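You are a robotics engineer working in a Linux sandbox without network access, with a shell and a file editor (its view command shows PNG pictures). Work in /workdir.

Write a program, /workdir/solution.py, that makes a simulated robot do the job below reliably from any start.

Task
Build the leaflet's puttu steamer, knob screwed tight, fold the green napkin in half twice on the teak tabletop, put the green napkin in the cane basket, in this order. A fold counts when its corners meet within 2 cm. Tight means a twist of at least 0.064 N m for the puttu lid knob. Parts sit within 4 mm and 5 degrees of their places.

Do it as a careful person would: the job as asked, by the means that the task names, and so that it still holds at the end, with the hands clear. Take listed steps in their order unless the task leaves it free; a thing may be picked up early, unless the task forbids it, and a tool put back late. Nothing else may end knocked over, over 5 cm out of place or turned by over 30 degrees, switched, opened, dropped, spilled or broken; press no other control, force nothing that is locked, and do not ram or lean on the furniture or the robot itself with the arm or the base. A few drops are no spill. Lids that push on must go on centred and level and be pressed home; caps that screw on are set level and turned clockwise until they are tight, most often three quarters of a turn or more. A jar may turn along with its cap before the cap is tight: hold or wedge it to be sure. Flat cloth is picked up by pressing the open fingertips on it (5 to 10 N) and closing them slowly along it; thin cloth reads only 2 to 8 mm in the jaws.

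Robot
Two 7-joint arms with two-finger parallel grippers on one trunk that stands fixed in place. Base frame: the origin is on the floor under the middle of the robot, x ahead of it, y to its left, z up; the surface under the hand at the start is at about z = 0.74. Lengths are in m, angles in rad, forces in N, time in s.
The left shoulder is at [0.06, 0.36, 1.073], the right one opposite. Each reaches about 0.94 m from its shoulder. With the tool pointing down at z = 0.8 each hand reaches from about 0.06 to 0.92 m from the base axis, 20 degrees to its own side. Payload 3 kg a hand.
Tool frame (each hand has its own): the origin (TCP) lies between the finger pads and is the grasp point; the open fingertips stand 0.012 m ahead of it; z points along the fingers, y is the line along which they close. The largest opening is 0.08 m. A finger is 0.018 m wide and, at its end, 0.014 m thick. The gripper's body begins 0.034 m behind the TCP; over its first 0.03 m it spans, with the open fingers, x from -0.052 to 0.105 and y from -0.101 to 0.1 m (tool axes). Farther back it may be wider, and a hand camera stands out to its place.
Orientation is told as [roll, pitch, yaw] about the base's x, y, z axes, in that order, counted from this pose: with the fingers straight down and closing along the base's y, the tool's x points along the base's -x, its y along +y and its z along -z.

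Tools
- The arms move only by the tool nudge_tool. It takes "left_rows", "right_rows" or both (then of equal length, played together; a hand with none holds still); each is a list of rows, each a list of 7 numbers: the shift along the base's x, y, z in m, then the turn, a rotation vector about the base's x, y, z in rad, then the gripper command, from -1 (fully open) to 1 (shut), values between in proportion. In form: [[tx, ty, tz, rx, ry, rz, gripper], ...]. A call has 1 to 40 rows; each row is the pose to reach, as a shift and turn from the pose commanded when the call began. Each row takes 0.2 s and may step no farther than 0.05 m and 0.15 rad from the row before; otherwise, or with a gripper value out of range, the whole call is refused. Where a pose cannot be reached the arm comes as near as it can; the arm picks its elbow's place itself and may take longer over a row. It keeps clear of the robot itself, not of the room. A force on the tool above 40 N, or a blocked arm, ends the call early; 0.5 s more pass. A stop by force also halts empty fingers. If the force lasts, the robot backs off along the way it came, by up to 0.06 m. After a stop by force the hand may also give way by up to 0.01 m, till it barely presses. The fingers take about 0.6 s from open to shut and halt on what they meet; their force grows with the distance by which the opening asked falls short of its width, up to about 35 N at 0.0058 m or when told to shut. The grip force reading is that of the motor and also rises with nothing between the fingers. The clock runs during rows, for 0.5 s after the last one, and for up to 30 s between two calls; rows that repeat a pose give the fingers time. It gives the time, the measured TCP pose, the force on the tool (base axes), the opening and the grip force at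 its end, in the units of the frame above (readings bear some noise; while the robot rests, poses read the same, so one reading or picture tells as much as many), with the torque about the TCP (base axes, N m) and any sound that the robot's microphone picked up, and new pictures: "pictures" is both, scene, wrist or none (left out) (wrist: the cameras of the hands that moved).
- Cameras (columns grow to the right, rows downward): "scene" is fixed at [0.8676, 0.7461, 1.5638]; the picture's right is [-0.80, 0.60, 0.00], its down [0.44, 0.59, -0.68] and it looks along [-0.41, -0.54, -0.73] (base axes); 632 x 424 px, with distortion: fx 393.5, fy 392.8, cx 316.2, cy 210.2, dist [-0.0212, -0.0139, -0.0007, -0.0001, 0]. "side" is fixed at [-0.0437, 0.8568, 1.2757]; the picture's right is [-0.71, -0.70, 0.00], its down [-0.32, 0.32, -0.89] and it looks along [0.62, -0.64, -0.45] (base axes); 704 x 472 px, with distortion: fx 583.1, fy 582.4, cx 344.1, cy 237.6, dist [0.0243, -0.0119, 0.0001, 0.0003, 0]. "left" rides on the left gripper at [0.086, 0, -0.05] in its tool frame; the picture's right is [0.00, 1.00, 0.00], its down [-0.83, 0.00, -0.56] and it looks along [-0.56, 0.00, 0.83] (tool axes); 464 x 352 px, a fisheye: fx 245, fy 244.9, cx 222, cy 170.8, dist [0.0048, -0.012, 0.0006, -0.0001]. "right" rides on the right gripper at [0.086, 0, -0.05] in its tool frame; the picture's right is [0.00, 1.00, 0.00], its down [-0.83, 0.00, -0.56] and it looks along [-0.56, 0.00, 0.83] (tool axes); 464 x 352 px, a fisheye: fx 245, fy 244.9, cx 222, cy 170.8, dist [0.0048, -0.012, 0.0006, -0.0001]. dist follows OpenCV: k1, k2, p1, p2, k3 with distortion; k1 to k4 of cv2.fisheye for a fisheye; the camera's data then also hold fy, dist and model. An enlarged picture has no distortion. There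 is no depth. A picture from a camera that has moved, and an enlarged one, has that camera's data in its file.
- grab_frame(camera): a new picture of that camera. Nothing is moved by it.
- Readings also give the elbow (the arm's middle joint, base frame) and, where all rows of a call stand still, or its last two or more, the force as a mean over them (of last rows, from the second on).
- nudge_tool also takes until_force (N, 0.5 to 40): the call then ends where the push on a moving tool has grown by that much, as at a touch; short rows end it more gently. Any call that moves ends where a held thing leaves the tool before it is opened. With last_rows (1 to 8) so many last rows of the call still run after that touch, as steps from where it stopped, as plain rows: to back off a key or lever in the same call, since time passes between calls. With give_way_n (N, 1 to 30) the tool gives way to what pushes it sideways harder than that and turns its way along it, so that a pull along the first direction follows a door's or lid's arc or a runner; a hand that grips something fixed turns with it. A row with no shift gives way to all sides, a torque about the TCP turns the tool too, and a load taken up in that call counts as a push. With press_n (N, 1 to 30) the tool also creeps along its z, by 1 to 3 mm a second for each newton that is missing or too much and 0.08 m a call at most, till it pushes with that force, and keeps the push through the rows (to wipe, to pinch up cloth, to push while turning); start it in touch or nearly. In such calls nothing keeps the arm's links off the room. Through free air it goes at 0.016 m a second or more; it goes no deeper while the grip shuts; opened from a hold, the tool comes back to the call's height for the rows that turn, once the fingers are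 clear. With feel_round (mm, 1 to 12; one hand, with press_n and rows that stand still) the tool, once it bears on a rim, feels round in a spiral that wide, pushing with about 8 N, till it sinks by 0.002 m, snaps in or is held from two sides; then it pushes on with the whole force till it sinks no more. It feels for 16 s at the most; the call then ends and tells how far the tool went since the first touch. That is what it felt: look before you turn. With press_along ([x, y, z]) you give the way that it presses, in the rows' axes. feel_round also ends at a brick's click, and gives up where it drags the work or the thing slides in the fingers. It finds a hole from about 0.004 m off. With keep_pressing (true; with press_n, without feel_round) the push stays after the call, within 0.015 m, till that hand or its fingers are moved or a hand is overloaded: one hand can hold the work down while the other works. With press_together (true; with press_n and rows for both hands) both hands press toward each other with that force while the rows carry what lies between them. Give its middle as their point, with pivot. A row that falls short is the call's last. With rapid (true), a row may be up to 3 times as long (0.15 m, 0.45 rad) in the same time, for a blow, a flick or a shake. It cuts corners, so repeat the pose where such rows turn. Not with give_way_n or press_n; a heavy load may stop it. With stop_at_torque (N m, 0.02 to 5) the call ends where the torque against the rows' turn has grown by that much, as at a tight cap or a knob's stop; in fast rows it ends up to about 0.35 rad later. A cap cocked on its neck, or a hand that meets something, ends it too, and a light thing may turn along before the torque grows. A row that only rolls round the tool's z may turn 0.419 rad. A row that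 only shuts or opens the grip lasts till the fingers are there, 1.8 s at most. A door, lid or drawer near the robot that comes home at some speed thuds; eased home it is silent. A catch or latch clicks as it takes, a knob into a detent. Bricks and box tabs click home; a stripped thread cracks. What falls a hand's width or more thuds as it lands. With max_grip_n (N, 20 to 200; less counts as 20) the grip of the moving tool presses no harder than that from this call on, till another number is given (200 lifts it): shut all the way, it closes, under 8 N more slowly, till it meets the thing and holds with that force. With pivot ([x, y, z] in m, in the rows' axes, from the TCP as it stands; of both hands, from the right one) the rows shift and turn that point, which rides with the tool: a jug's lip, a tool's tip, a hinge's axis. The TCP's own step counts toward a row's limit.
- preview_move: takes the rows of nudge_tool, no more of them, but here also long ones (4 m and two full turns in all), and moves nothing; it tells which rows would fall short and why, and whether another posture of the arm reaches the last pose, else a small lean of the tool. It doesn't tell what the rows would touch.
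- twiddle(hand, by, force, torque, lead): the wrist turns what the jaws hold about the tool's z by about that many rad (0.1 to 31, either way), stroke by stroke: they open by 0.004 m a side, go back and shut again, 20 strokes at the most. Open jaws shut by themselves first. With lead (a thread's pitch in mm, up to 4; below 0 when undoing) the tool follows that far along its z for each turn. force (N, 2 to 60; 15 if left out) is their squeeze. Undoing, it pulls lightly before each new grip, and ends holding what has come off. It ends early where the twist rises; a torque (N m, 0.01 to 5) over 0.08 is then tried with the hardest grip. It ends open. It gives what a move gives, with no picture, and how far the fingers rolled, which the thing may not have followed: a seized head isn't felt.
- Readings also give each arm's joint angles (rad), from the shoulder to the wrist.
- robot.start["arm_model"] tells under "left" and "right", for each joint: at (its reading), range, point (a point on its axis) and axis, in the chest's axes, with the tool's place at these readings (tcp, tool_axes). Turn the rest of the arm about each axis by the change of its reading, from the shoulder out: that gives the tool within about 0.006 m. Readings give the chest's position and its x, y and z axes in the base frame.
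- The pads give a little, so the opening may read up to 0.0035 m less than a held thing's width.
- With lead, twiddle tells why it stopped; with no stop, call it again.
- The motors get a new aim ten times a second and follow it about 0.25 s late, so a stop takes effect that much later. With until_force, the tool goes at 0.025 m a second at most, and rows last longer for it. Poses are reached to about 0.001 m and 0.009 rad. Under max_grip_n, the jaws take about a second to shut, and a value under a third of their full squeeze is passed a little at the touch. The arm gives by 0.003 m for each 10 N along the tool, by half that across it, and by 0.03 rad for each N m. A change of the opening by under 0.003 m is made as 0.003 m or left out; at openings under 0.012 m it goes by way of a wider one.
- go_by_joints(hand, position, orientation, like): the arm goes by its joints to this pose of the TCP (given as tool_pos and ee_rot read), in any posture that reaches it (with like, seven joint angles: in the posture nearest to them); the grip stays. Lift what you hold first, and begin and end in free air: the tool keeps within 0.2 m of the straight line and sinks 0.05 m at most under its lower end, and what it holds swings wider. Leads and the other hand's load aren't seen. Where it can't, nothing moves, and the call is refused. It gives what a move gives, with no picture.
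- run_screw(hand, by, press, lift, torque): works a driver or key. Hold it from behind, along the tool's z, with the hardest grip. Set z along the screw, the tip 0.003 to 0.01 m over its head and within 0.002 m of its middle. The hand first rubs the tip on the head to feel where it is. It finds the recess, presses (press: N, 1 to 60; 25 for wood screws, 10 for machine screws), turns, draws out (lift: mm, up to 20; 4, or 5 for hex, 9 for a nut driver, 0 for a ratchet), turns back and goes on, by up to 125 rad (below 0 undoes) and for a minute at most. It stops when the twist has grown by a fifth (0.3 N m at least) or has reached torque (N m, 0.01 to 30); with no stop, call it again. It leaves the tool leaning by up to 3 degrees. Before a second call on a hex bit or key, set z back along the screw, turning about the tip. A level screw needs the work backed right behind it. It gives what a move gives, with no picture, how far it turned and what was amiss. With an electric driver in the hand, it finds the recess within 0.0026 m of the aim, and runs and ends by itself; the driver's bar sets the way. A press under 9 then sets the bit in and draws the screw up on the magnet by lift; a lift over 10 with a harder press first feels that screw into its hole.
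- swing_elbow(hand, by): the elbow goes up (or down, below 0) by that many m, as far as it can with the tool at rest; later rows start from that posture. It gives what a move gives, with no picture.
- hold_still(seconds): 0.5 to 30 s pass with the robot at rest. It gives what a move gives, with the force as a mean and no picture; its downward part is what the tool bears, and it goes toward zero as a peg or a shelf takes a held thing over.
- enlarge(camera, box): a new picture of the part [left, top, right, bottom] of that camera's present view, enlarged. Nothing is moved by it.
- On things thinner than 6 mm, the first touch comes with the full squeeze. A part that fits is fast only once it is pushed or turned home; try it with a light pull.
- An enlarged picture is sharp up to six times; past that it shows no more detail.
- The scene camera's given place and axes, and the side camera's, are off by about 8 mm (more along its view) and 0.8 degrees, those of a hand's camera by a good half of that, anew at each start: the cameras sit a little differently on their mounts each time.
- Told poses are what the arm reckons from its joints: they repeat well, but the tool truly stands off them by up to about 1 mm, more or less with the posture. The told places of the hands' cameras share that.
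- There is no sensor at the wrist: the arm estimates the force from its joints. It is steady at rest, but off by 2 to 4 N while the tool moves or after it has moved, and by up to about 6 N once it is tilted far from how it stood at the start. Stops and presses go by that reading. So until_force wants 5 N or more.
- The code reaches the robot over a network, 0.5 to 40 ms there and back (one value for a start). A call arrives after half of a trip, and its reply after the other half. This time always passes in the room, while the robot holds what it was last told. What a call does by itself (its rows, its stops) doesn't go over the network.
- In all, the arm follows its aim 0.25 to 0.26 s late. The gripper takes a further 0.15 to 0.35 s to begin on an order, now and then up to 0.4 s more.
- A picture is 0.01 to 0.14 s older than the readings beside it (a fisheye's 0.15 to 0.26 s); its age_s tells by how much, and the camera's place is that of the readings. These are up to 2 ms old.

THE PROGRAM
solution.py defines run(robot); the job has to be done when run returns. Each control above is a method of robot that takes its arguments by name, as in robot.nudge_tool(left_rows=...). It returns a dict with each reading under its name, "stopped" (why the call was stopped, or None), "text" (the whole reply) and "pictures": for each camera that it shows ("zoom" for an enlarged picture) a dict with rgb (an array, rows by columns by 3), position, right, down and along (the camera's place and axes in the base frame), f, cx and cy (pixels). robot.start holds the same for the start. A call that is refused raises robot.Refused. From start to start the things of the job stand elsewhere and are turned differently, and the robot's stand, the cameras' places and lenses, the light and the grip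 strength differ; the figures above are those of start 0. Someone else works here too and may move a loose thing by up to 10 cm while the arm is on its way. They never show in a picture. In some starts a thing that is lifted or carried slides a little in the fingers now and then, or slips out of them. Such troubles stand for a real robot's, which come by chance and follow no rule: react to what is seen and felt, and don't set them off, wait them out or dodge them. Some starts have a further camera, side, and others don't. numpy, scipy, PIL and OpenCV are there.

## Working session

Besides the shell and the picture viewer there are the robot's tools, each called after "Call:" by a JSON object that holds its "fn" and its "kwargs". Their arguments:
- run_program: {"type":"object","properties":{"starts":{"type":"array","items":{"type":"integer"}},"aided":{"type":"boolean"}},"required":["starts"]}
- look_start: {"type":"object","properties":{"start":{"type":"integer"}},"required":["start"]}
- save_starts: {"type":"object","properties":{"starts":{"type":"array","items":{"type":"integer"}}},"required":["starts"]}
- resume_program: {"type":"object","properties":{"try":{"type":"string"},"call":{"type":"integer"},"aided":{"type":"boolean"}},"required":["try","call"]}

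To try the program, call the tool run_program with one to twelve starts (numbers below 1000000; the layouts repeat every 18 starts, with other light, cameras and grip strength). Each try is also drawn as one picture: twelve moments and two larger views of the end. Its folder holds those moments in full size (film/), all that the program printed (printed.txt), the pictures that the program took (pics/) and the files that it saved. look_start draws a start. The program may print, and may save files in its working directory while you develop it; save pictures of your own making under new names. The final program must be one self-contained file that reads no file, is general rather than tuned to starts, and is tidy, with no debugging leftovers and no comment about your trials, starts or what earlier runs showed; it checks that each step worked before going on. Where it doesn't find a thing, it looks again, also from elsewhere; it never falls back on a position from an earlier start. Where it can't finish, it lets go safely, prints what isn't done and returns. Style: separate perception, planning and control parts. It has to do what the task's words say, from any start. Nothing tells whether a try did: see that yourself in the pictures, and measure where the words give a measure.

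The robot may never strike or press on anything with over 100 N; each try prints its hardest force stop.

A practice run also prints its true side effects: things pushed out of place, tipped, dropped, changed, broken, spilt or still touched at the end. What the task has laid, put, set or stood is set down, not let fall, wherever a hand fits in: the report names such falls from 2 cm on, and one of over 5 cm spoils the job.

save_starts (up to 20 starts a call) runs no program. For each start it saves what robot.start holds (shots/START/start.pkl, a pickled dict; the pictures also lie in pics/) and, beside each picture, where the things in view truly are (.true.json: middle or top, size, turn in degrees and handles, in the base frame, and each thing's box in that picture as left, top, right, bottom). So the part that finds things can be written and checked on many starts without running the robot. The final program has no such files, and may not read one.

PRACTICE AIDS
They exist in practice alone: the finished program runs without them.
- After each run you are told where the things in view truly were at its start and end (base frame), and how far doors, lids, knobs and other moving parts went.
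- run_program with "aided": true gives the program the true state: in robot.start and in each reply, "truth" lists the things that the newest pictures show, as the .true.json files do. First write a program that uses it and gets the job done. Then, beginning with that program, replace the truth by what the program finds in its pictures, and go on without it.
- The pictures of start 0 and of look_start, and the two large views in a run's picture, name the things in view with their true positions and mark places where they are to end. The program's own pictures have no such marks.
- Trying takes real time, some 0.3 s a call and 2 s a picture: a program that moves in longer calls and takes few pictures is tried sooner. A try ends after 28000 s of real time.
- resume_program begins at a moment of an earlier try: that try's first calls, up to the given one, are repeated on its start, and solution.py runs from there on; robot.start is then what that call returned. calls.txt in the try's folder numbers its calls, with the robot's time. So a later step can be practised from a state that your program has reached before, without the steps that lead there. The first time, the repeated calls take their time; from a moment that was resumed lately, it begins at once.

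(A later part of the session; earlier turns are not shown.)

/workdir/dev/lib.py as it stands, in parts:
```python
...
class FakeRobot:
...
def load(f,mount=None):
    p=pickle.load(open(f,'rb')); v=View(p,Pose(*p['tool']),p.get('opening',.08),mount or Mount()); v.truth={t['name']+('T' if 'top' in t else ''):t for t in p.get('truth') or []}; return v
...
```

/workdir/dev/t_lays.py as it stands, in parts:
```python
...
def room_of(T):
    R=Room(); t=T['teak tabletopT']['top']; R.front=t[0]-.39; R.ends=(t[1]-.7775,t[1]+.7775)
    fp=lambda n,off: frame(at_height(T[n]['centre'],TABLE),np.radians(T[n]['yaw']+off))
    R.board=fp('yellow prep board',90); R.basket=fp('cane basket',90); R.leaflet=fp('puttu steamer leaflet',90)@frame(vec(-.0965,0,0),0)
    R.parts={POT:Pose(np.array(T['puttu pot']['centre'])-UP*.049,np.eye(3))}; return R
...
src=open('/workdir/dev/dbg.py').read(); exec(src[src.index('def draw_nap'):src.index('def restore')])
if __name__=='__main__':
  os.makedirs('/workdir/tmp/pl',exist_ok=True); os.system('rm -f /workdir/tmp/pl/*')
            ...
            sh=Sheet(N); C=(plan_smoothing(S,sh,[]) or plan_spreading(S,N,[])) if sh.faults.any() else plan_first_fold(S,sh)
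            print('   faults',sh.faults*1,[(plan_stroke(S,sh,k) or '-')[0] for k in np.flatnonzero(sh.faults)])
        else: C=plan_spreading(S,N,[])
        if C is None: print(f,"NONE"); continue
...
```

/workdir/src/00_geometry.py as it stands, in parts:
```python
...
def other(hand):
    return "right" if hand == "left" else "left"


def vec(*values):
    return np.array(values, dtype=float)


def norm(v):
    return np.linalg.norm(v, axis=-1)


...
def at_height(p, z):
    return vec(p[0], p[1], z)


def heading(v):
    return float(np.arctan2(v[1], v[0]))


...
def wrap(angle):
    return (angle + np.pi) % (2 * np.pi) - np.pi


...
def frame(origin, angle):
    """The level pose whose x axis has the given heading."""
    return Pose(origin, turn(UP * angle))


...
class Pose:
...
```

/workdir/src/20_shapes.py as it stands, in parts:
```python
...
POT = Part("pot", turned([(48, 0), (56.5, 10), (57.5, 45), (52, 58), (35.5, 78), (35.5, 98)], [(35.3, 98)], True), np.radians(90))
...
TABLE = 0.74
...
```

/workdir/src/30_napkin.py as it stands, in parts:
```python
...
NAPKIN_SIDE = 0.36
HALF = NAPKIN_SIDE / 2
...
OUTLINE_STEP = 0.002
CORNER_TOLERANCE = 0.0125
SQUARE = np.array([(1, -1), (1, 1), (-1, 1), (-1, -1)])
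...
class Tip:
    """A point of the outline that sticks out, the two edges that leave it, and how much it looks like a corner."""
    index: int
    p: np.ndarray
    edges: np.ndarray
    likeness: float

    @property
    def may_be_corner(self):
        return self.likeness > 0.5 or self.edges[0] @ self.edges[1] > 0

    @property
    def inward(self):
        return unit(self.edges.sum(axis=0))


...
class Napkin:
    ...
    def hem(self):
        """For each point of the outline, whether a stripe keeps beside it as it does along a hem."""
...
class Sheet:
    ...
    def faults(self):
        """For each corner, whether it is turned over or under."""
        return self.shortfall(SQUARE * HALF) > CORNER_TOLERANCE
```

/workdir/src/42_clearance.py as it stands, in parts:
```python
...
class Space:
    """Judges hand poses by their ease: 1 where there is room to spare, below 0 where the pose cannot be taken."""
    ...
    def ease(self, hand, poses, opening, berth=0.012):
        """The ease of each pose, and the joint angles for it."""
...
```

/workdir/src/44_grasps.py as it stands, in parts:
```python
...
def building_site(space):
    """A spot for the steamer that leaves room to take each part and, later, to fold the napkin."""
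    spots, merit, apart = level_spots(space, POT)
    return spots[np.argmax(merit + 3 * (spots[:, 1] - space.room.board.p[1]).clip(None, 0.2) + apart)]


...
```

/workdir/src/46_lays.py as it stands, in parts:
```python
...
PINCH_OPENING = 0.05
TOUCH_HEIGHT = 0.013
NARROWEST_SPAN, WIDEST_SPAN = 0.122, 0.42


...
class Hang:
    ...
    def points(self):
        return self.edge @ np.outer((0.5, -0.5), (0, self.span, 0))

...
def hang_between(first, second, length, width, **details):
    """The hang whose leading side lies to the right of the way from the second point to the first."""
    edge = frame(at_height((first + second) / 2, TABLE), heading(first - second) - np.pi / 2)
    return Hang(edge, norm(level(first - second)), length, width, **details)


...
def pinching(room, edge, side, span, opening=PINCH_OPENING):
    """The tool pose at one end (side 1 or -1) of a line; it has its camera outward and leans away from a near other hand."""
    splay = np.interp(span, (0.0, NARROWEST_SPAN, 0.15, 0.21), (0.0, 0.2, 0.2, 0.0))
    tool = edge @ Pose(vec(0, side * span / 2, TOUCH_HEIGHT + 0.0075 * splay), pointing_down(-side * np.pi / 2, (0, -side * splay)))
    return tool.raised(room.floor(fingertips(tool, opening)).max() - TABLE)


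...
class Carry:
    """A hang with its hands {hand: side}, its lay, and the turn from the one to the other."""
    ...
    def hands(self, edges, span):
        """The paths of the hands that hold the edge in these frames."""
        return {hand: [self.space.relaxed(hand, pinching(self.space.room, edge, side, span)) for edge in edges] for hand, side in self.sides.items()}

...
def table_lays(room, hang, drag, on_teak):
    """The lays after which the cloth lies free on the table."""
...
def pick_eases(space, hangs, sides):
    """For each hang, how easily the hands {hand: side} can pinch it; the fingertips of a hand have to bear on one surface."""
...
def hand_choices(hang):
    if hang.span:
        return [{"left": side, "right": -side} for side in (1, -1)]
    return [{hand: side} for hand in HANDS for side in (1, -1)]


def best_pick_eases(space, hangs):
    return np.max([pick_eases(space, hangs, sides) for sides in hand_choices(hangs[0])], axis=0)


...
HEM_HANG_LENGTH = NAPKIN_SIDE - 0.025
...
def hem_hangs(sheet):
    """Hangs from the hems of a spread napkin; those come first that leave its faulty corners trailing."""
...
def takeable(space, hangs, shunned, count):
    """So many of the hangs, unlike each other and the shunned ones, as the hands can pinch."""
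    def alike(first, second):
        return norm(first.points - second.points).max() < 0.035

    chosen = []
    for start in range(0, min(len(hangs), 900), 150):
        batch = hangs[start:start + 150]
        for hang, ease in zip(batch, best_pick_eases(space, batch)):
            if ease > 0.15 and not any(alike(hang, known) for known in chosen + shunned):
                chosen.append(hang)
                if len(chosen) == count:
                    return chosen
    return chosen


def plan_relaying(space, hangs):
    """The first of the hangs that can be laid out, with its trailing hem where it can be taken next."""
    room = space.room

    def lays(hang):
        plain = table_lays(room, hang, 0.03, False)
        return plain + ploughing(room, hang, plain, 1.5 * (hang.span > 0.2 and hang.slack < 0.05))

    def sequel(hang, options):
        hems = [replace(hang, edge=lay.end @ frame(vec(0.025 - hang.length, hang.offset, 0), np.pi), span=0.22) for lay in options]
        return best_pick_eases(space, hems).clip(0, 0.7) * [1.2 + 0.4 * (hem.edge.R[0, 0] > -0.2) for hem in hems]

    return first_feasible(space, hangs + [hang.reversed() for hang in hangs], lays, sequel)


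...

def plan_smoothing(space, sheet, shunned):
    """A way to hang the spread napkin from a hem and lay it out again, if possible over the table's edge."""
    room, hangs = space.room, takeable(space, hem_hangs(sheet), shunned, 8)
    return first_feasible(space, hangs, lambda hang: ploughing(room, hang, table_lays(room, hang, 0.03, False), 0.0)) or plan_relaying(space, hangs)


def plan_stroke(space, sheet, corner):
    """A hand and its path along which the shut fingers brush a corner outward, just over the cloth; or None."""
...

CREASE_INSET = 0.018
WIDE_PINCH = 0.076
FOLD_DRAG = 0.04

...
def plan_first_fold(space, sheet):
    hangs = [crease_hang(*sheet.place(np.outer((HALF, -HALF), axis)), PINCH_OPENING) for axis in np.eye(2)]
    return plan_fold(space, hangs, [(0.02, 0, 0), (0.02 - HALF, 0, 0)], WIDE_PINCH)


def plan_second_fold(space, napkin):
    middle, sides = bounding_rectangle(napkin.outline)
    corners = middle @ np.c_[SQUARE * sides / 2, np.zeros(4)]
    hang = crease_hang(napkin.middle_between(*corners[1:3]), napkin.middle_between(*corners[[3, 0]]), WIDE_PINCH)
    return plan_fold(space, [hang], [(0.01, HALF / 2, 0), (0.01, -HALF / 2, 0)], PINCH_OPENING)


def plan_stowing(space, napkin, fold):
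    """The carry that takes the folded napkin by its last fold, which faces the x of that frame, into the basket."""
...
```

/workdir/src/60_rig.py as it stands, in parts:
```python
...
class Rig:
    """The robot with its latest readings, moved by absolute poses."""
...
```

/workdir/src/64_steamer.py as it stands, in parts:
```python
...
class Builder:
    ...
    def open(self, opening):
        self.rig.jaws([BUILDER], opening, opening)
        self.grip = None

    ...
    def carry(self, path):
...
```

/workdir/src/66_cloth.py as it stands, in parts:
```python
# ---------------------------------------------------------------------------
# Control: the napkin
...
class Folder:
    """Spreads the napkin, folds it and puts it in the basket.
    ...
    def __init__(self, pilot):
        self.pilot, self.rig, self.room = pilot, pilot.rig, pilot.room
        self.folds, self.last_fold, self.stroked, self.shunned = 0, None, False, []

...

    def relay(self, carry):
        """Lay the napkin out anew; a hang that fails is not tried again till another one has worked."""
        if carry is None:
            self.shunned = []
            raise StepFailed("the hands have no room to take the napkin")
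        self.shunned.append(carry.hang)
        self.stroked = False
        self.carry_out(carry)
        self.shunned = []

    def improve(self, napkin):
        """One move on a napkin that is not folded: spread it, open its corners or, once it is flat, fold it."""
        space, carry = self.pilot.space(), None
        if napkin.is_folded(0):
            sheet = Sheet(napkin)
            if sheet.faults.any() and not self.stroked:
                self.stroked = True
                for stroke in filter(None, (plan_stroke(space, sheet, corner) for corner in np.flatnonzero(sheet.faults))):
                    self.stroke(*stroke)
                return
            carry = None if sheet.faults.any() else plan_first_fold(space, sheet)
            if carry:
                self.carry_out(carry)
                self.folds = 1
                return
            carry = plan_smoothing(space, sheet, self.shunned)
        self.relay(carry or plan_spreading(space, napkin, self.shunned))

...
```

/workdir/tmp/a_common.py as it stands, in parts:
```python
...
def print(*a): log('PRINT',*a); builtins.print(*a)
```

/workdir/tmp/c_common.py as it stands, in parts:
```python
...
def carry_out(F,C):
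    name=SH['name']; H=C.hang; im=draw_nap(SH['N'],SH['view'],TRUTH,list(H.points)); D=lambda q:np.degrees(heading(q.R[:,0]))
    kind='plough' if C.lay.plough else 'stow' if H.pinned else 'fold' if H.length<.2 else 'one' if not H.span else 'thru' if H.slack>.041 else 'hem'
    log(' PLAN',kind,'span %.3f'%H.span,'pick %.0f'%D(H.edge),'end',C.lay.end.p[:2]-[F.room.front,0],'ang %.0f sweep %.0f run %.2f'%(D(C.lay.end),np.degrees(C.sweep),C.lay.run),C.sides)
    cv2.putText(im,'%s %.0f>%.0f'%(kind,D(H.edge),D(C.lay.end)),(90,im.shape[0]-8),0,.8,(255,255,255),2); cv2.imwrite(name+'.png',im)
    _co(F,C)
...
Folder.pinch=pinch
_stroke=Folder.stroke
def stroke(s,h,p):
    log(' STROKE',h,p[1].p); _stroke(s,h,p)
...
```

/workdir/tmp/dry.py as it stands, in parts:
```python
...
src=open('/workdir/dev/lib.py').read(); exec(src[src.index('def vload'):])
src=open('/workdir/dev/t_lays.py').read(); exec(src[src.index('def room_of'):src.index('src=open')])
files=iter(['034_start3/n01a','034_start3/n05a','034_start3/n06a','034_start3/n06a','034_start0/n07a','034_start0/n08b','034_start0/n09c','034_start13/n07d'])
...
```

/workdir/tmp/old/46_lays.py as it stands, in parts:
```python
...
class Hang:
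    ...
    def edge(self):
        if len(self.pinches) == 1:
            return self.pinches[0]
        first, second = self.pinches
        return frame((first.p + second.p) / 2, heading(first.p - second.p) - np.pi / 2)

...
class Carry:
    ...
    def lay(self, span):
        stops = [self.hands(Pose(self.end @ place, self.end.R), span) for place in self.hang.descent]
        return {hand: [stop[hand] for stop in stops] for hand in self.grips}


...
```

View /workdir/tmp/a.png

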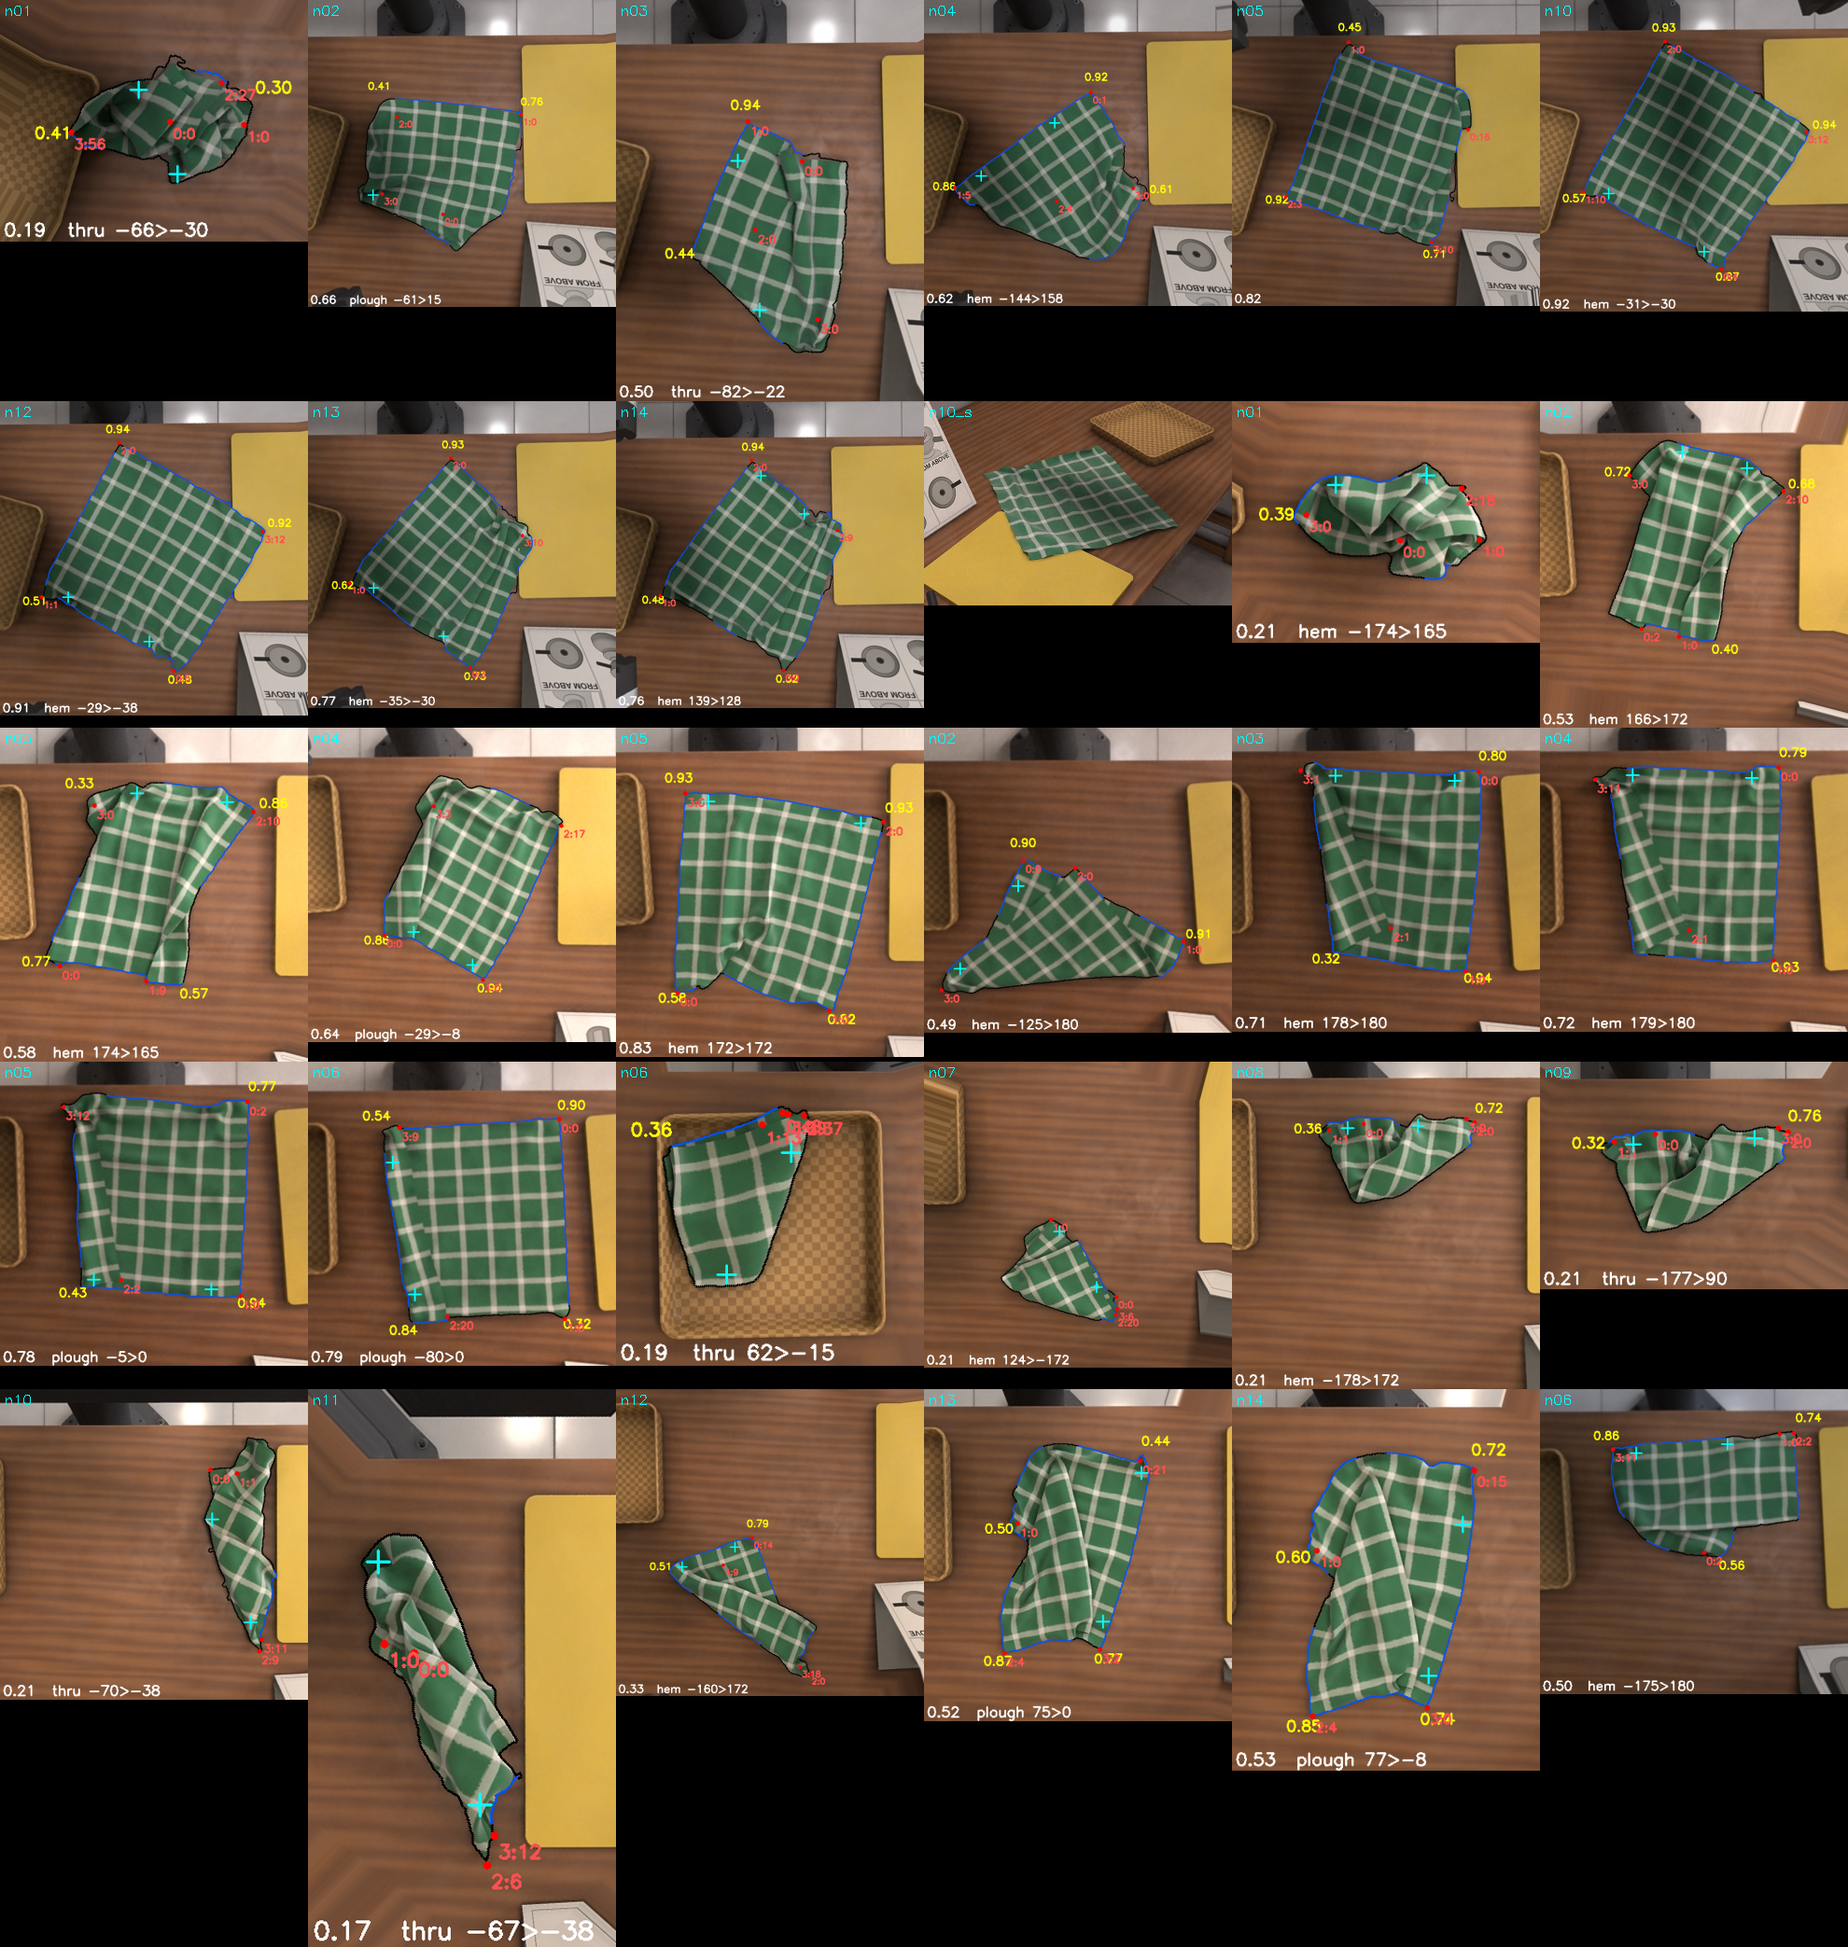

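```bash
cd /workdir; python3 - <<'E'
import re
p='src/46_lays.py'; s=open(p).read()
s=s.replace('''    def alike(first, second):
        return norm(first.points - second.points).max() < 0.035

    chosen = []
''','''    chosen = []
''').replace('''            if ease > 0.15 and not any(alike(hang, known) for known in chosen + shunned):''','''            if ease > 0.15 and all(hang.apart(known) > 0.035 for known in chosen) and all(hang.apart(known) > 0.06 for known in shunned):''')
s=s.replace('''    @property
    def footprint(self):''','''    def apart(self, other):
        return min(norm(self.points - other.points[::way]).max() for way in (1, -1))

    @property
    def footprint(self):''')
s=s.replace('''        hems = [replace(hang, edge=lay.end @ frame(vec(0.025 - hang.length, hang.offset, 0), np.pi), span=0.22) for lay in options]
        return best_pick_eases(space, hems).clip(0, 0.7) * [1.2 + 0.4 * (hem.edge.R[0, 0] > -0.2) for hem in hems]
''','''        def ease(behind, angle, span):
            lines = [replace(hang, edge=lay.end @ frame(vec(-behind, hang.offset, 0), angle), span=span) for lay in options]
            return best_pick_eases(space, lines).clip(0, 0.4) / 0.4

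        trailing_hem = ease(hang.length - 0.025, np.pi, 0.24)
        if not hang.is_hem:
            return 2 * trailing_hem
        return 2 * trailing_hem + 2.5 * np.maximum(*(ease(hang.length / 2, angle, NAPKIN_SIDE - 0.045) for angle in (0, np.pi / 2)))
''').replace('1.5 * (hang.span > 0.2 and hang.slack < 0.05))','1.0 * hang.is_hem)').replace('''with its trailing hem where it can be taken next."""''','''with its trailing hem and a midline where they can be taken next."""''')
s=s.replace('''    def apart(self, other):''','''    @property
    def is_hem(self):
        return self.span > 0.2 and self.slack < 0.05

    def apart(self, other):''')
i=s.index('def plan_smoothing'); j=s.index('# ------',i)
s=s[:i]+'''def plan_smoothing(space, sheet, shunned):
    return plan_relaying(space, takeable(space, hem_hangs(sheet), shunned, 8))


'''+s[j:]
s=s.replace('''CREASE_INSET = 0.018
WIDE_PINCH = 0.076
''','''CREASE_INSET = 0.018
CREASE_OPENING = 0.065
''').replace('WIDE_PINCH','CREASE_OPENING').replace('''axis)), PINCH_OPENING) for axis''','''axis)), CREASE_OPENING) for axis''')
s=s.replace('''(0.0, 0.2, 0.2, 0.0))''','''(0.0, SPLAY[0], SPLAY[0], 0.0))''').replace('TOUCH_HEIGHT = 0.013\n','TOUCH_HEIGHT = 0.013\nSPLAY = [0.2]\n')
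open(p,'w').write(s)
p='src/66_cloth.py'; s=open(p).read()
i=s.index('    def stroke('); j=s.index('    def relay(')
s=s[:i]+s[j:]
s=s.replace('''self.folds, self.last_fold, self.stroked, self.shunned = 0, None, False, []''','''self.folds, self.last_fold, self.shunned = 0, None, []''')
s=s.replace('''        self.stroked = False
        self.carry_out(carry)
        self.shunned = []
''','''        self.carry_out(carry)
        self.shunned = [replace(carry.hang, edge=carry.lay.end)]
''').replace('''a hang that fails is not tried again till another one has worked."""''','''the next hang has to be another one than this."""''')
i=s.index('            if sheet.faults.any() and not self.stroked'); j=s.index('            carry = None if sheet.faults')
s=s[:i]+s[j:]
s=s.replace("                self.folds = 1\n","                self.folds, self.shunned = 1, []\n")
open(p,'w').write(s)
p='src/30_napkin.py'; s=open(p).read()
s=s.replace('CORNER_TOLERANCE = 0.0125','CORNER_TOLERANCE = 0.017'); open(p,'w').write(s)
p='dev/t_lays.py'; s=open(p).read()
s=s.replace("            print('   faults',sh.faults*1,[(plan_stroke(S,sh,k) or '-')[0] for k in np.flatnonzero(sh.faults)])\n","            print('   faults',sh.faults*1)\n"); open(p,'w').write(s)
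p='tmp/c_common.py'; s=open(p).read()
s=s[:s.index('_stroke=Folder.stroke')]; open(p,'w').write(s)
E
cat dev/lib.py | head -30; R=runs/045_start; time python3 dev/t_lays.py ${R}126/n04.vw ${R}126/n07.vw ${R}131/n0[2345].vw ${R}131/n10.vw ${R}139/n14.vw ${R}136/n09.vw ${R}143/n03.vw ${R}130/n05.vw
```

```text
import glob,os,pickle,json,time,sys
exec(''.join(open(f).read() for f in sorted(glob.glob('/workdir/src/*.py'))))
np.set_printoptions(precision=4,suppress=True,linewidth=170)
def start(s): return pickle.load(open(f'/workdir/shots/{s}/start.pkl','rb'))
class FakeRobot:
    Refused=Exception
    def __init__(s,n): s.start=start(n)
def load(f,mount=None):
    p=pickle.load(open(f,'rb')); v=View(p,Pose(*p['tool']),p.get('opening',.08),mount or Mount()); v.truth={t['name']+('T' if 'top' in t else ''):t for t in p.get('truth') or []}; return v
NAMES={POT:'puttu pot',NOZZLE:'steam nozzle',CUP:'puttu cup',SIEVE:'sieve disc',LID:'puttu cup lid',KNOB:'puttu lid knob'}
def middle(part,pose): return pose@vec(.0245*(part is CUP),0,part.height/2)
def draw(v,poses,k=2):
    im=cv2.resize(v.rgb[:,:,::-1],None,fx=k,fy=k,interpolation=cv2.INTER_CUBIC)
    for m,q in poses.items():
        e=Edges(m,q,v,.001)
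        for u,a in zip(v.project(q@e.points),e.agreement): cv2.circle(im,tuple(np.round((u+.5)*k-.5).astype(int)),1,(0,int(255*a),int(255*(1-a))),-1)
    return im
def vload(f):
    d=pickle.load(open(f,'rb')); v=View.__new__(View); v.mount=Mount(d.pop('error'),d.pop('cast'))
    for k,x in d.items(): setattr(v,k,Pose(*x) if k in('told','tool') else x)
    v.told=Pose(v.tool@CAMERA_MOUNT,v.told.R)
    return v
   faults [0 0 0 1]
start126/n04.vw 0.93 hem span 0.252 widest 0.252 pick 172 [0.0989 0.0589] 172 merit -0.6 2.2s
   faults [1 0 0 0]
start126/n07.vw 0.93 hem span 0.254 widest 0.254 pick -180 [0.0825 0.016 ] 180 merit -0.3 2.1s
start131/n02.vw 0.66 one span 0.000 widest 0.000 pick -59 [0.1476 0.5112] 98 merit -1.3 11.5s
start131/n03.vw 0.50 thru span 0.250 widest 0.250 pick -81 [0.3897 0.1589] -22 merit -1.1 4.8s
start131/n04.vw 0.62 one span 0.000 widest 0.000 pick -41 [0.2444 0.6658] 75 merit -1.2 12.1s
   faults [1 1 0 0]
start131/n05.vw 0.82 hem span 0.255 widest 0.255 pick 71 [0.3951 0.1792] -30 merit -1.1 5.3s
   faults [0 0 0 0]
runs/045_start131/n10.vw NONE
   faults [1 0 0 0]
start139/n14.vw 0.90 hem span 0.254 widest 0.254 pick 162 [0.0839 0.1244] 172 merit -0.6 2.0s
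   faults [0 0 1 0]
start136/n09.vw 0.90 plough span 0.245 widest 0.245 pick -12 [0.3968 0.1626] -15 merit 0.9 1.9s
   faults [0 0 0 0]
start143/n03.vw 0.92 fold span 0.315 widest 0.315 pick -90 [0.3735 0.0692] -53 merit -0.0 1.6s
start130/n05.vw 0.48 fold span 0.146 widest 0.146 pick -9 [0.2991 0.1431] -8 merit -0.0 1.1s
real	0m47.353s
user	0m47.331s
sys	0m0.413s
```

```bash
cd /workdir; cat > dev/t_chain.py <<'E'
# ideal planning chain per layout
exec(open('/workdir/dev/t_lays.py').read().split("if __name__")[0])
def rooms():
    out={}
    for f in sorted(glob.glob('/workdir/runs/04[2-9]_start*/')+glob.glob('/workdir/runs/03[9]_start*/')):
        k=int(f.split('start')[1][:-1])%18
        for g in sorted(glob.glob(f+'*.vw'))[::-1]:
            if k in out: break
            T=pickle.load(open(g,'rb'))['truth']
            if all(n in T for n in('teak tabletopT','yellow prep board','cane basket','puttu steamer leaflet','puttu pot')): out[k]=T
    return out
if not os.path.exists('/workdir/tmp/rooms.pkl'): pickle.dump(rooms(),open('/workdir/tmp/rooms.pkl','wb'))
RO=pickle.load(open('/workdir/tmp/rooms.pkl','rb'))
class ISheet:
    def __init__(s,f,faults=(0,0,0,0)): s.frame=f; s.faults=np.array(faults,bool)
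    def place(s,c): return s.frame@np.insert(np.array(c,float),2,0,axis=-1)
    def shortfall(s,c): return np.zeros(len(c))+.003
class INap:
    def __init__(s,end,l,w):
        t=np.linspace(0,1,40,endpoint=False)[:,None]; c=np.array([(.02,-w/2,0),(.02,w/2,0),(.02-l,w/2,0),(.02-l,-w/2,0)])
        s.outline=end@np.concatenate([c[i]+t*(c[(i+1)%4]-c[i]) for i in range(4)])
    def middle_between(s,a,b): return (a+b)/2
D=lambda q:np.degrees(heading(q.R[:,0]))
def show(tag,C,R):
    if C is None: return tag+' NONE'
    return '%s %.0f>%.0f(%.2f,%.2f)%s m%.1f e%.1f'%(tag,D(C.hang.edge),D(C.lay.end),C.lay.end.p[0]-R.front,C.lay.end.p[1],'P'*C.lay.plough,C.lay.merit,pick_eases(C.space,[C.hang],C.sides)[0])
def after_hem(C): return ISheet(C.lay.end@frame(vec(.013-HALF,0,0),0),(1,1,0,0))
def one(k):
    T=RO[k]; R=room_of(T); arms=Rig(FakeRobot(0)).arms; R.parts={}; site=building_site(Space(arms,R)) if 0 else None
    R.parts={POT:Pose(at_height(R.board.p+vec(.0,.25,0),TABLE),np.eye(3))}; S=Space(arms,R)
    lane=(R.basket.p[1]+R.board.p[1])/2; out=['%2d X0 %.3f lane %.2f w %.2f:'%(k,R.front,lane,R.board.p[1]-R.basket.p[1]-.255)]
    h=hang_between(vec(R.front+.12,lane-.125,0),vec(R.front+.12,lane+.125,0),HEM_HANG_LENGTH,NAPKIN_SIDE)
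    C=plan_relaying(S,[h]); out.append(show('hem',C,R))
    for n in range(3):
        if C is None: break
        sh=after_hem(C); F=plan_first_fold(S,sh); line=['\n     '+show('f1',F,R)]
        if F:
            F2=plan_second_fold(S,INap(F.lay.end,HALF,NAPKIN_SIDE)); line.append(show('f2',F2,R))
            if F2: line.append(show('st',plan_stowing(S,INap(F2.lay.end,HALF+.003,HALF),F2.lay.end),R))
        C=plan_smoothing(S,sh,[replace(C.hang,edge=C.lay.end)]); line.append('|| '+show('hem',C,R)); out+=line
    return ' '.join(out)
if __name__=='__main__':
    import multiprocessing as mp
    ks=[int(a) for a in sys.argv[1:]] or sorted(RO)
    for r in mp.Pool(2).imap(one,ks): print(r,flush=True)
E
time OMP_NUM_THREADS=1 python3 dev/t_chain.py
```

```text
 0 X0 0.295 lane 0.03 w 0.41: hem -180>180(0.08,0.02) m-0.3 e0.8 
     f1 90>90(0.28,0.10) m-0.0 e1.0 f2 0>0(0.43,0.02) m-0.0 e1.0 st 0>-7(0.25,-0.32) m0.6 e1.0 || hem -0>0(0.40,0.02)P m0.6 e0.9 
     f1 -90>-68(0.28,-0.04) m-0.0 e1.0 f2 22>22(0.41,0.05) m-0.0 e1.0 st 23>-7(0.25,-0.32) m0.6 e1.0 || hem -180>180(0.08,0.02) m-0.3 e0.8 
     f1 90>90(0.28,0.10) m-0.0 e1.0 f2 0>0(0.43,0.02) m-0.0 e1.0 st 0>-7(0.25,-0.32) m0.6 e1.0 || hem -0>0(0.40,0.02)P m0.6 e0.9
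 1 X0 0.345 lane 0.19 w 0.45: hem -180>172(0.07,0.22) m-0.2 e0.8 
     f1 172>172(0.08,0.21) m-0.0 e0.8 f2 82>7(0.30,0.23) m-0.0 e1.0 st 8>13(0.22,-0.15) m0.6 e1.0 || hem -8>0(0.37,0.20)P m1.0 e1.0 
     f1 -90>-83(0.23,0.14) m-0.0 e1.0 f2 7>7(0.30,0.23) m-0.0 e1.0 st 8>13(0.22,-0.15) m0.6 e1.0 || hem -180>172(0.07,0.22) m-0.2 e1.0 
     f1 172>172(0.08,0.21) m-0.0 e0.8 f2 82>7(0.30,0.23) m-0.0 e1.0 st 8>13(0.22,-0.15) m0.6 e1.0 || hem -8>0(0.37,0.20)P m1.0 e1.0
 2 X0 0.345 lane 0.07 w 0.39: hem -180>180(0.05,0.12) m-0.8 e0.8 
     f1 90>90(0.21,0.16) m-0.0 e1.0 f2 0>0(0.39,0.06) m-0.0 e1.0 st 0>-11(0.26,-0.26) m0.6 e1.0 || hem 0>-8(0.39,0.08) m-0.8 e1.0 
     f1 -98>-68(0.30,0.03) m-0.0 e0.8 f2 22>22(0.23,0.07) m-0.0 e1.0 st 23>-11(0.26,-0.26) m0.6 e1.0 || hem 172>172(0.07,0.12) m-0.8 e1.0 
     f1 82>90(0.21,0.16) m-0.0 e0.7 f2 0>0(0.39,0.06) m-0.0 e1.0 st 0>-11(0.26,-0.26) m0.6 e1.0 || hem -8>-8(0.39,0.08) m-0.8 e1.0
 3 X0 0.295 lane 0.06 w 0.43: hem -180>180(0.08,0.07) m-0.0 e0.8 
     f1 90>90(0.27,0.17) m-0.0 e1.0 f2 0>0(0.40,0.11) m-0.0 e1.0 st 0>6(0.29,-0.28) m0.6 e1.0 || hem -0>0(0.40,0.07)P m1.0 e1.0 
     f1 -90>-68(0.31,-0.00) m-0.0 e1.0 f2 22>22(0.38,0.14) m-0.0 e1.0 st 23>6(0.29,-0.28) m0.6 e1.0 || hem -180>180(0.08,0.07) m-0.0 e0.9 
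     f1 90>90(0.27,0.17) m-0.0 e1.0 f2 0>0(0.40,0.11) m-0.0 e1.0 st 0>6(0.29,-0.28) m0.6 e1.0 || hem -0>0(0.40,0.07)P m1.0 e1.0
 4 X0 0.245 lane 0.08 w 0.45: hem -180>-172(0.10,0.05) m-0.3 e0.8 
     f1 98>98(0.31,0.13) m-0.0 e1.0 f2 7>7(0.40,0.06) m-0.0 e1.0 st 8>13(0.23,-0.26) m0.6 e1.0 || hem NONE
 5 X0 0.395 lane 0.19 w 0.40: hem NONE
 8 X0 0.345 lane 0.16 w 0.41: hem -180>180(0.05,0.15) m-0.3 e0.8 
     f1 90>90(0.21,0.27) m-0.0 e1.0 f2 0>0(0.21,0.19) m-0.0 e1.0 st 0>4(0.23,-0.16) m0.6 e1.0 || hem -0>0(0.37,0.15)P m0.6 e1.0 
     f1 -90>-83(0.23,0.13) m-0.0 e1.0 f2 7>7(0.30,0.22) m-0.0 e1.0 st 8>4(0.23,-0.16) m0.6 e1.0 || hem -180>180(0.05,0.15) m-0.3 e0.8 
     f1 90>90(0.21,0.27) m-0.0 e1.0 f2 0>0(0.21,0.19) m-0.0 e1.0 st 0>4(0.23,-0.16) m0.6 e1.0 || hem -0>0(0.37,0.15)P m0.6 e1.0
 9 X0 0.345 lane 0.11 w 0.44: hem -180>180(0.05,0.10) m-0.3 e0.8 
     f1 90>98(0.27,0.18) m-0.0 e1.0 f2 8>7(0.39,0.09) m-0.0 e1.0 st 8>2(0.24,-0.24) m0.6 e1.0 || hem -0>7(0.39,0.14)P m0.8 e1.0 
     f1 -82>-83(0.26,0.14) m-0.0 e1.0 f2 7>7(0.39,0.09) m-0.0 e1.0 st 8>2(0.24,-0.24) m0.6 e1.0 || hem -172>180(0.05,0.10) m-0.3 e0.8 
     f1 90>98(0.27,0.18) m-0.0 e1.0 f2 8>7(0.39,0.09) m-0.0 e1.0 st 8>2(0.24,-0.24) m0.6 e1.0 || hem -0>7(0.39,0.14)P m0.8 e1.0
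10 X0 0.295 lane 0.22 w 0.45: hem -180>165(0.10,0.25) m-0.1 e0.8 
     f1 165>165(0.14,0.23) m-0.0 e0.8 f2 75>-8(0.42,0.12) m-0.0 e1.0 st -7>-8(0.21,-0.14) m0.6 e1.0 || hem -15>0(0.37,0.23) m-0.0 e1.0 
     f1 -90>-90(0.23,0.19) m-0.0 e1.0 f2 0>-8(0.42,0.12) m-0.0 e1.0 st -7>-8(0.21,-0.14) m0.6 e1.0 || hem -90>0(0.39,0.23)P m1.0 e0.4 
     f1 -90>-90(0.23,0.19) m-0.0 e1.0 f2 0>-8(0.42,0.12) m-0.0 e1.0 st -7>-8(0.21,-0.14) m0.6 e1.0 || hem -180>165(0.10,0.25) m-0.1 e0.3
12 X0 0.245 lane 0.04 w 0.47: hem -180>172(0.07,0.05) m-0.0 e1.0 
     f1 82>82(0.28,0.15) m-0.0 e1.0 f2 -8>-8(0.42,-0.02) m-0.0 e1.0 st -7>0(0.24,-0.33) m0.6 e1.0 || hem -8>-8(0.39,0.01)P m1.0 e1.0 
     f1 -98>-98(0.21,0.03) m-0.0 e1.0 f2 -7>-8(0.42,-0.02) m-0.0 e1.0 st -7>0(0.24,-0.33) m0.6 e1.0 || hem 172>172(0.07,0.05) m-0.0 e0.8 
     f1 82>82(0.28,0.15) m-0.0 e1.0 f2 -8>-8(0.42,-0.02) m-0.0 e1.0 st -7>0(0.24,-0.33) m0.6 e1.0 || hem -8>-8(0.39,0.01)P m1.0 e1.0
13 X0 0.295 lane 0.11 w 0.40: hem -180>112(0.19,0.36) m-1.2 e0.8 
     f1 22>-90(0.22,0.10) m-0.0 e1.0 f2 0>-8(0.33,0.11) m-0.0 e1.0 st -7>-13(0.23,-0.23) m0.6 e1.0 || hem -68>-15(0.38,0.06)P m0.1 e0.8 
     f1 -105>90(0.23,0.18) m-0.0 e1.0 f2 0>-8(0.33,0.11) m-0.0 e1.0 st -7>-13(0.23,-0.23) m0.6 e1.0 || hem 165>112(0.19,0.36) m-1.2 e1.0 
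     f1 22>-90(0.22,0.10) m-0.0 e1.0 f2 0>-8(0.33,0.11) m-0.0 e1.0 st -7>-13(0.23,-0.23) m0.6 e1.0 || hem -68>-15(0.38,0.06)P m0.1 e0.8
15 X0 0.245 lane 0.17 w 0.41: hem -180>112(0.23,0.42) m-0.9 e0.6 
     f1 22>-83(0.28,0.15) m-0.0 e1.0 f2 7>7(0.34,0.24) m-0.0 e1.0 st 8>32(0.25,-0.13) m0.6 e1.0 || hem -68>-15(0.38,0.22)P m-0.3 e0.5 
     f1 -15>-83(0.28,0.15) m-0.0 e1.0 f2 7>7(0.34,0.24) m-0.0 e1.0 st 8>32(0.25,-0.13) m0.6 e1.0 || hem 165>112(0.23,0.42) m-0.9 e0.2 
     f1 22>-83(0.28,0.15) m-0.0 e1.0 f2 7>7(0.34,0.24) m-0.0 e1.0 st 8>32(0.25,-0.13) m0.6 e1.0 || hem -68>-15(0.38,0.22)P m-0.3 e0.5
16 X0 0.295 lane 0.10 w 0.47: hem -180>180(0.05,0.08) m-0.0 e1.0 
     f1 90>90(0.22,0.18) m-0.0 e1.0 f2 0>-8(0.27,0.15) m-0.0 e1.0 st -7>3(0.26,-0.26) m0.6 e1.0 || hem -0>0(0.37,0.06)P m0.7 e1.0 
     f1 -90>-83(0.25,0.13) m-0.0 e1.0 f2 7>7(0.43,0.02) m-0.0 e1.0 st 7>3(0.26,-0.26) m0.6 e1.0 || hem -180>180(0.05,0.08) m-0.0 e0.8 
     f1 90>90(0.22,0.18) m-0.0 e1.0 f2 0>-8(0.27,0.15) m-0.0 e1.0 st -7>3(0.26,-0.26) m0.6 e1.0 || hem -0>0(0.37,0.06)P m0.7 e1.0
17 X0 0.245 lane 0.14 w 0.46: hem -180>172(0.11,0.15) m-0.0 e0.8 
     f1 82>82(0.25,0.25) m-0.0 e1.0 f2 -7>-8(0.39,0.16) m-0.0 e1.0 st -7>1(0.23,-0.22) m0.6 e1.0 || hem -8>-8(0.43,0.11)P m1.0 e1.0 
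     f1 -98>-135(0.24,0.06) m-0.0 e1.0 f2 -45>-45(0.29,0.12) m-0.0 e1.0 st -45>1(0.23,-0.22) m0.6 e1.0 || hem 172>172(0.11,0.15) m-0.0 e0.7 
     f1 82>82(0.25,0.25) m-0.0 e1.0 f2 -7>-8(0.39,0.16) m-0.0 e1.0 st -7>1(0.23,-0.22) m0.6 e1.0 || hem -8>-8(0.43,0.11)P m1.0 e1.0
real	1m44.980s
user	3m22.879s
sys	0m1.941s
```

```bash
cd /workdir; ls shots | tr '\n' ' '; ls shots/6 shots/6/pics; cat > tmp/q.py <<'E'
exec(open('/workdir/dev/t_chain.py').read().split("if __name__=='__main__':\n    import multi")[0])
for k in (6,7,11,14):
    T={}
    for f in glob.glob(f'/workdir/shots/{k}/pics/*.true.json'):
        j=json.load(open(f)); j=j if isinstance(j,list) else j.get('things') or next(v for v in j.values() if isinstance(v,list))
        for t in j: T[t['name']+('T' if 'top' in t else '')]=t
    print(k,list(T)); RO[k]=T
pickle.dump(RO,open('/workdir/tmp/rooms.pkl','wb'))
for k in (5,4):
    R=room_of(RO[k]); arms=Rig(FakeRobot(0)).arms; R.parts={POT:Pose(at_height(R.board.p+vec(.0,.25,0),TABLE),np.eye(3))}; S=Space(arms,R); lane=(R.basket.p[1]+R.board.p[1])/2
    print(k,R.front,R.board.p,D(R.board),R.basket.p,D(R.basket),R.leaflet.p,D(R.leaflet))
    h=hang_between(vec(R.front+.12,lane-.125,0),vec(R.front+.12,lane+.125,0),HEM_HANG_LENGTH,NAPKIN_SIDE)
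    print([pick_eases(S,[h],s) for s in hand_choices(h)])
    L=table_lays(R,h,.03,False); print(len(L))
    for a in range(-180,180,15):
        ls=sorted([l for l in L if abs(wrap(heading(l.end.R[:,0])-np.radians(a)))<.01],key=lambda l:-l.merit)[:40]
        if not ls: continue
        best=[]
        for sides in hand_choices(h):
            C=Carry(S,h,sides); E=[]
            for edges in ([l.edges(h.length)[-1] for l in ls],[l.edges(h.length)[0] for l in ls]):
                E+=[S.ease(hd,p,.03)[0] for hd,p in C.hands(edges,.25).items()]
            E=np.array(E); i=np.argmax(E.min(0)); best.append((E[:,i].min(),np.round(E[:,i],1),ls[i].end.p[:2]-[R.front,0],round(ls[i].merit,1)))
        print(a,len(ls),*max(best,key=lambda b:b[0])[1:])
E
python3 tmp/q.py
```

```text
0 1 10 11 12 13 14 15 16 17 2 3 4 5 6 7 8 9 shots/6:
pics
start.pkl

shots/6/pics:
000_left.json
000_left.png
000_left.true.json
000_right.json
000_right.png
000_right.true.json
000_scene.json
000_scene.png
000_scene.true.json
000_side.json
000_side.png
000_side.true.json
6 ['puttu pot', 'steam nozzle', 'sieve disc', 'puttu cup lid', 'puttu cup', 'puttu lid knob', 'green napkin', 'teak tabletopT', 'cane basketT', 'yellow prep board', 'cane basket']
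7 ['puttu pot', 'steam nozzle', 'sieve disc', 'puttu cup lid', 'puttu cup', 'puttu lid knob', 'green napkin', 'teak tabletopT', 'cane basketT', 'cane basket', 'yellow prep board']
11 ['puttu pot', 'steam nozzle', 'sieve disc', 'puttu cup lid', 'puttu cup', 'puttu lid knob', 'green napkin', 'teak tabletopT', 'cane basketT', 'cane basket', 'yellow prep board']
14 ['puttu pot', 'steam nozzle', 'sieve disc', 'puttu cup lid', 'puttu cup', 'puttu lid knob', 'green napkin', 'teak tabletopT', 'cane basketT', 'yellow prep board', 'cane basket']
5 0.395 [0.58  0.518 0.74 ] 1.0 [ 0.651 -0.132  0.74 ] -17.0 [0.8049 0.6004 0.74  ] -5.0
[array([-7.]), array([0.8333])]
319
-180 14 [ 1.   1.   1.  -0.5] [0.0375 0.223 ] -1.5
-165 1 [ 1.   1.   1.  -1.1] [0.0882 0.1996] -1.7
-135 1 [ 1.   0.8  1.  -1.8] [0.1616 0.1446] -1.6
-120 4 [-0.   1.  -0.2 -1.5] [0.1812 0.0979] -1.4
-105 20 [-0.6  1.   0.9 -1. ] [0.2216 0.0412] -1.0
-90 21 [ 1.   1.   1.  -0.5] [0.19   0.0555] -1.4
-75 1 [ 1.  -0.6  1.  -0.4] [0.2784 0.0812] -1.4
-30 6 [-0.1  1.   1.   1. ] [0.3951 0.1592] -1.3
-15 21 [-0.1 -0.4  1.   1. ] [0.4268 0.1596] -0.9
0 14 [ 0.6 -0.4  1.   1. ] [0.3575 0.223 ] -1.4
15 5 [-0.2 -1.5 -0.2 -0.4] [0.3818 0.2664] -1.4
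45 1 [-0.5 -1.6  1.   1. ] [0.3984 0.3614] -1.6
60 7 [ 0.2 -1.2  1.   1. ] [0.3337 0.3681] -1.7
75 20 [-0.3 -0.8  1.   1. ] [0.3234 0.3448] -1.4
90 21 [-0.5 -0.5  1.   1. ] [0.19   0.3905] -1.5
105 3 [-0.4 -0.5  1.   1. ] [0.1916 0.4248] -1.4
150 4 [ 1.   1.  -0.3  1. ] [0.1199 0.3267] -1.4
165 16 [ 1.   1.   0.  -0.3] [0.0882 0.2664] -1.0
4 0.245 [0.436 0.437 0.74 ] 1.0 [ 0.417 -0.27   0.74 ] 13.000000000000002 [0.6892 0.5148 0.74  ] -7.0
[array([-7.]), array([0.8333])]
1671
-180 40 [1.  1.  0.9 0.9] [0.1125 0.0735] -0.3
-165 23 [0.5 1.  1.  0.5] [0.0882 0.0501] -0.9
-150 17 [ 0.7  1.   1.  -0.3] [0.1199 0.0497] -1.2
-135 22 [-0.6  1.  -0.4 -0.6] [ 0.2066 -0.0249] -0.7
-120 37 [ 0.9  1.   0.9 -0.2] [ 0.2112 -0.0716] -0.4
-105 40 [1. 1. 1. 1.] [ 0.2216 -0.0483] -0.3
-90 40 [1. 1. 1. 1.] [ 0.22  -0.054] -0.0
-75 23 [1. 1. 1. 1.] [ 0.2934 -0.0483] -0.3
-60 17 [1. 1. 1. 1.] [0.3488 0.0084] -0.7
-45 23 [1. 1. 1. 1.] [ 0.4434 -0.0249] -0.6
-30 38 [1. 1. 1. 1.] [ 0.4851 -0.0103] -0.2
-15 40 [1. 1. 1. 1.] [0.4568 0.0501] -0.2
0 40 [1. 1. 1. 1.] [0.3725 0.0935] -0.0
15 32 [0.7 1.  1.  1. ] [0.3818 0.1169] -0.7
30 13 [0.5 1.  1.  1. ] [0.3951 0.1972] -1.3
45 26 [ 0.3 -0.3  1.   1. ] [0.4284 0.1919] -0.9
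60 40 [1. 1. 1. 1.] [0.4237 0.1786] -0.6
75 40 [1. 1. 1. 1.] [0.3684 0.1953] -0.7
90 40 [1. 1. 1. 1.] [0.19  0.261] -0.5
105 29 [1. 1. 1. 1.] [0.1916 0.2553] -1.0
120 13 [1. 1. 1. 1.] [0.1813 0.2786] -1.1
135 18 [ 1.   1.  -0.1  1. ] [0.1916 0.2719] -0.9
150 35 [ 1.  1. -0.  1.] [0.1499 0.2372] -1.0
165 35 [0.9 1.  0.9 1. ] [0.0882 0.1169] -0.8
```

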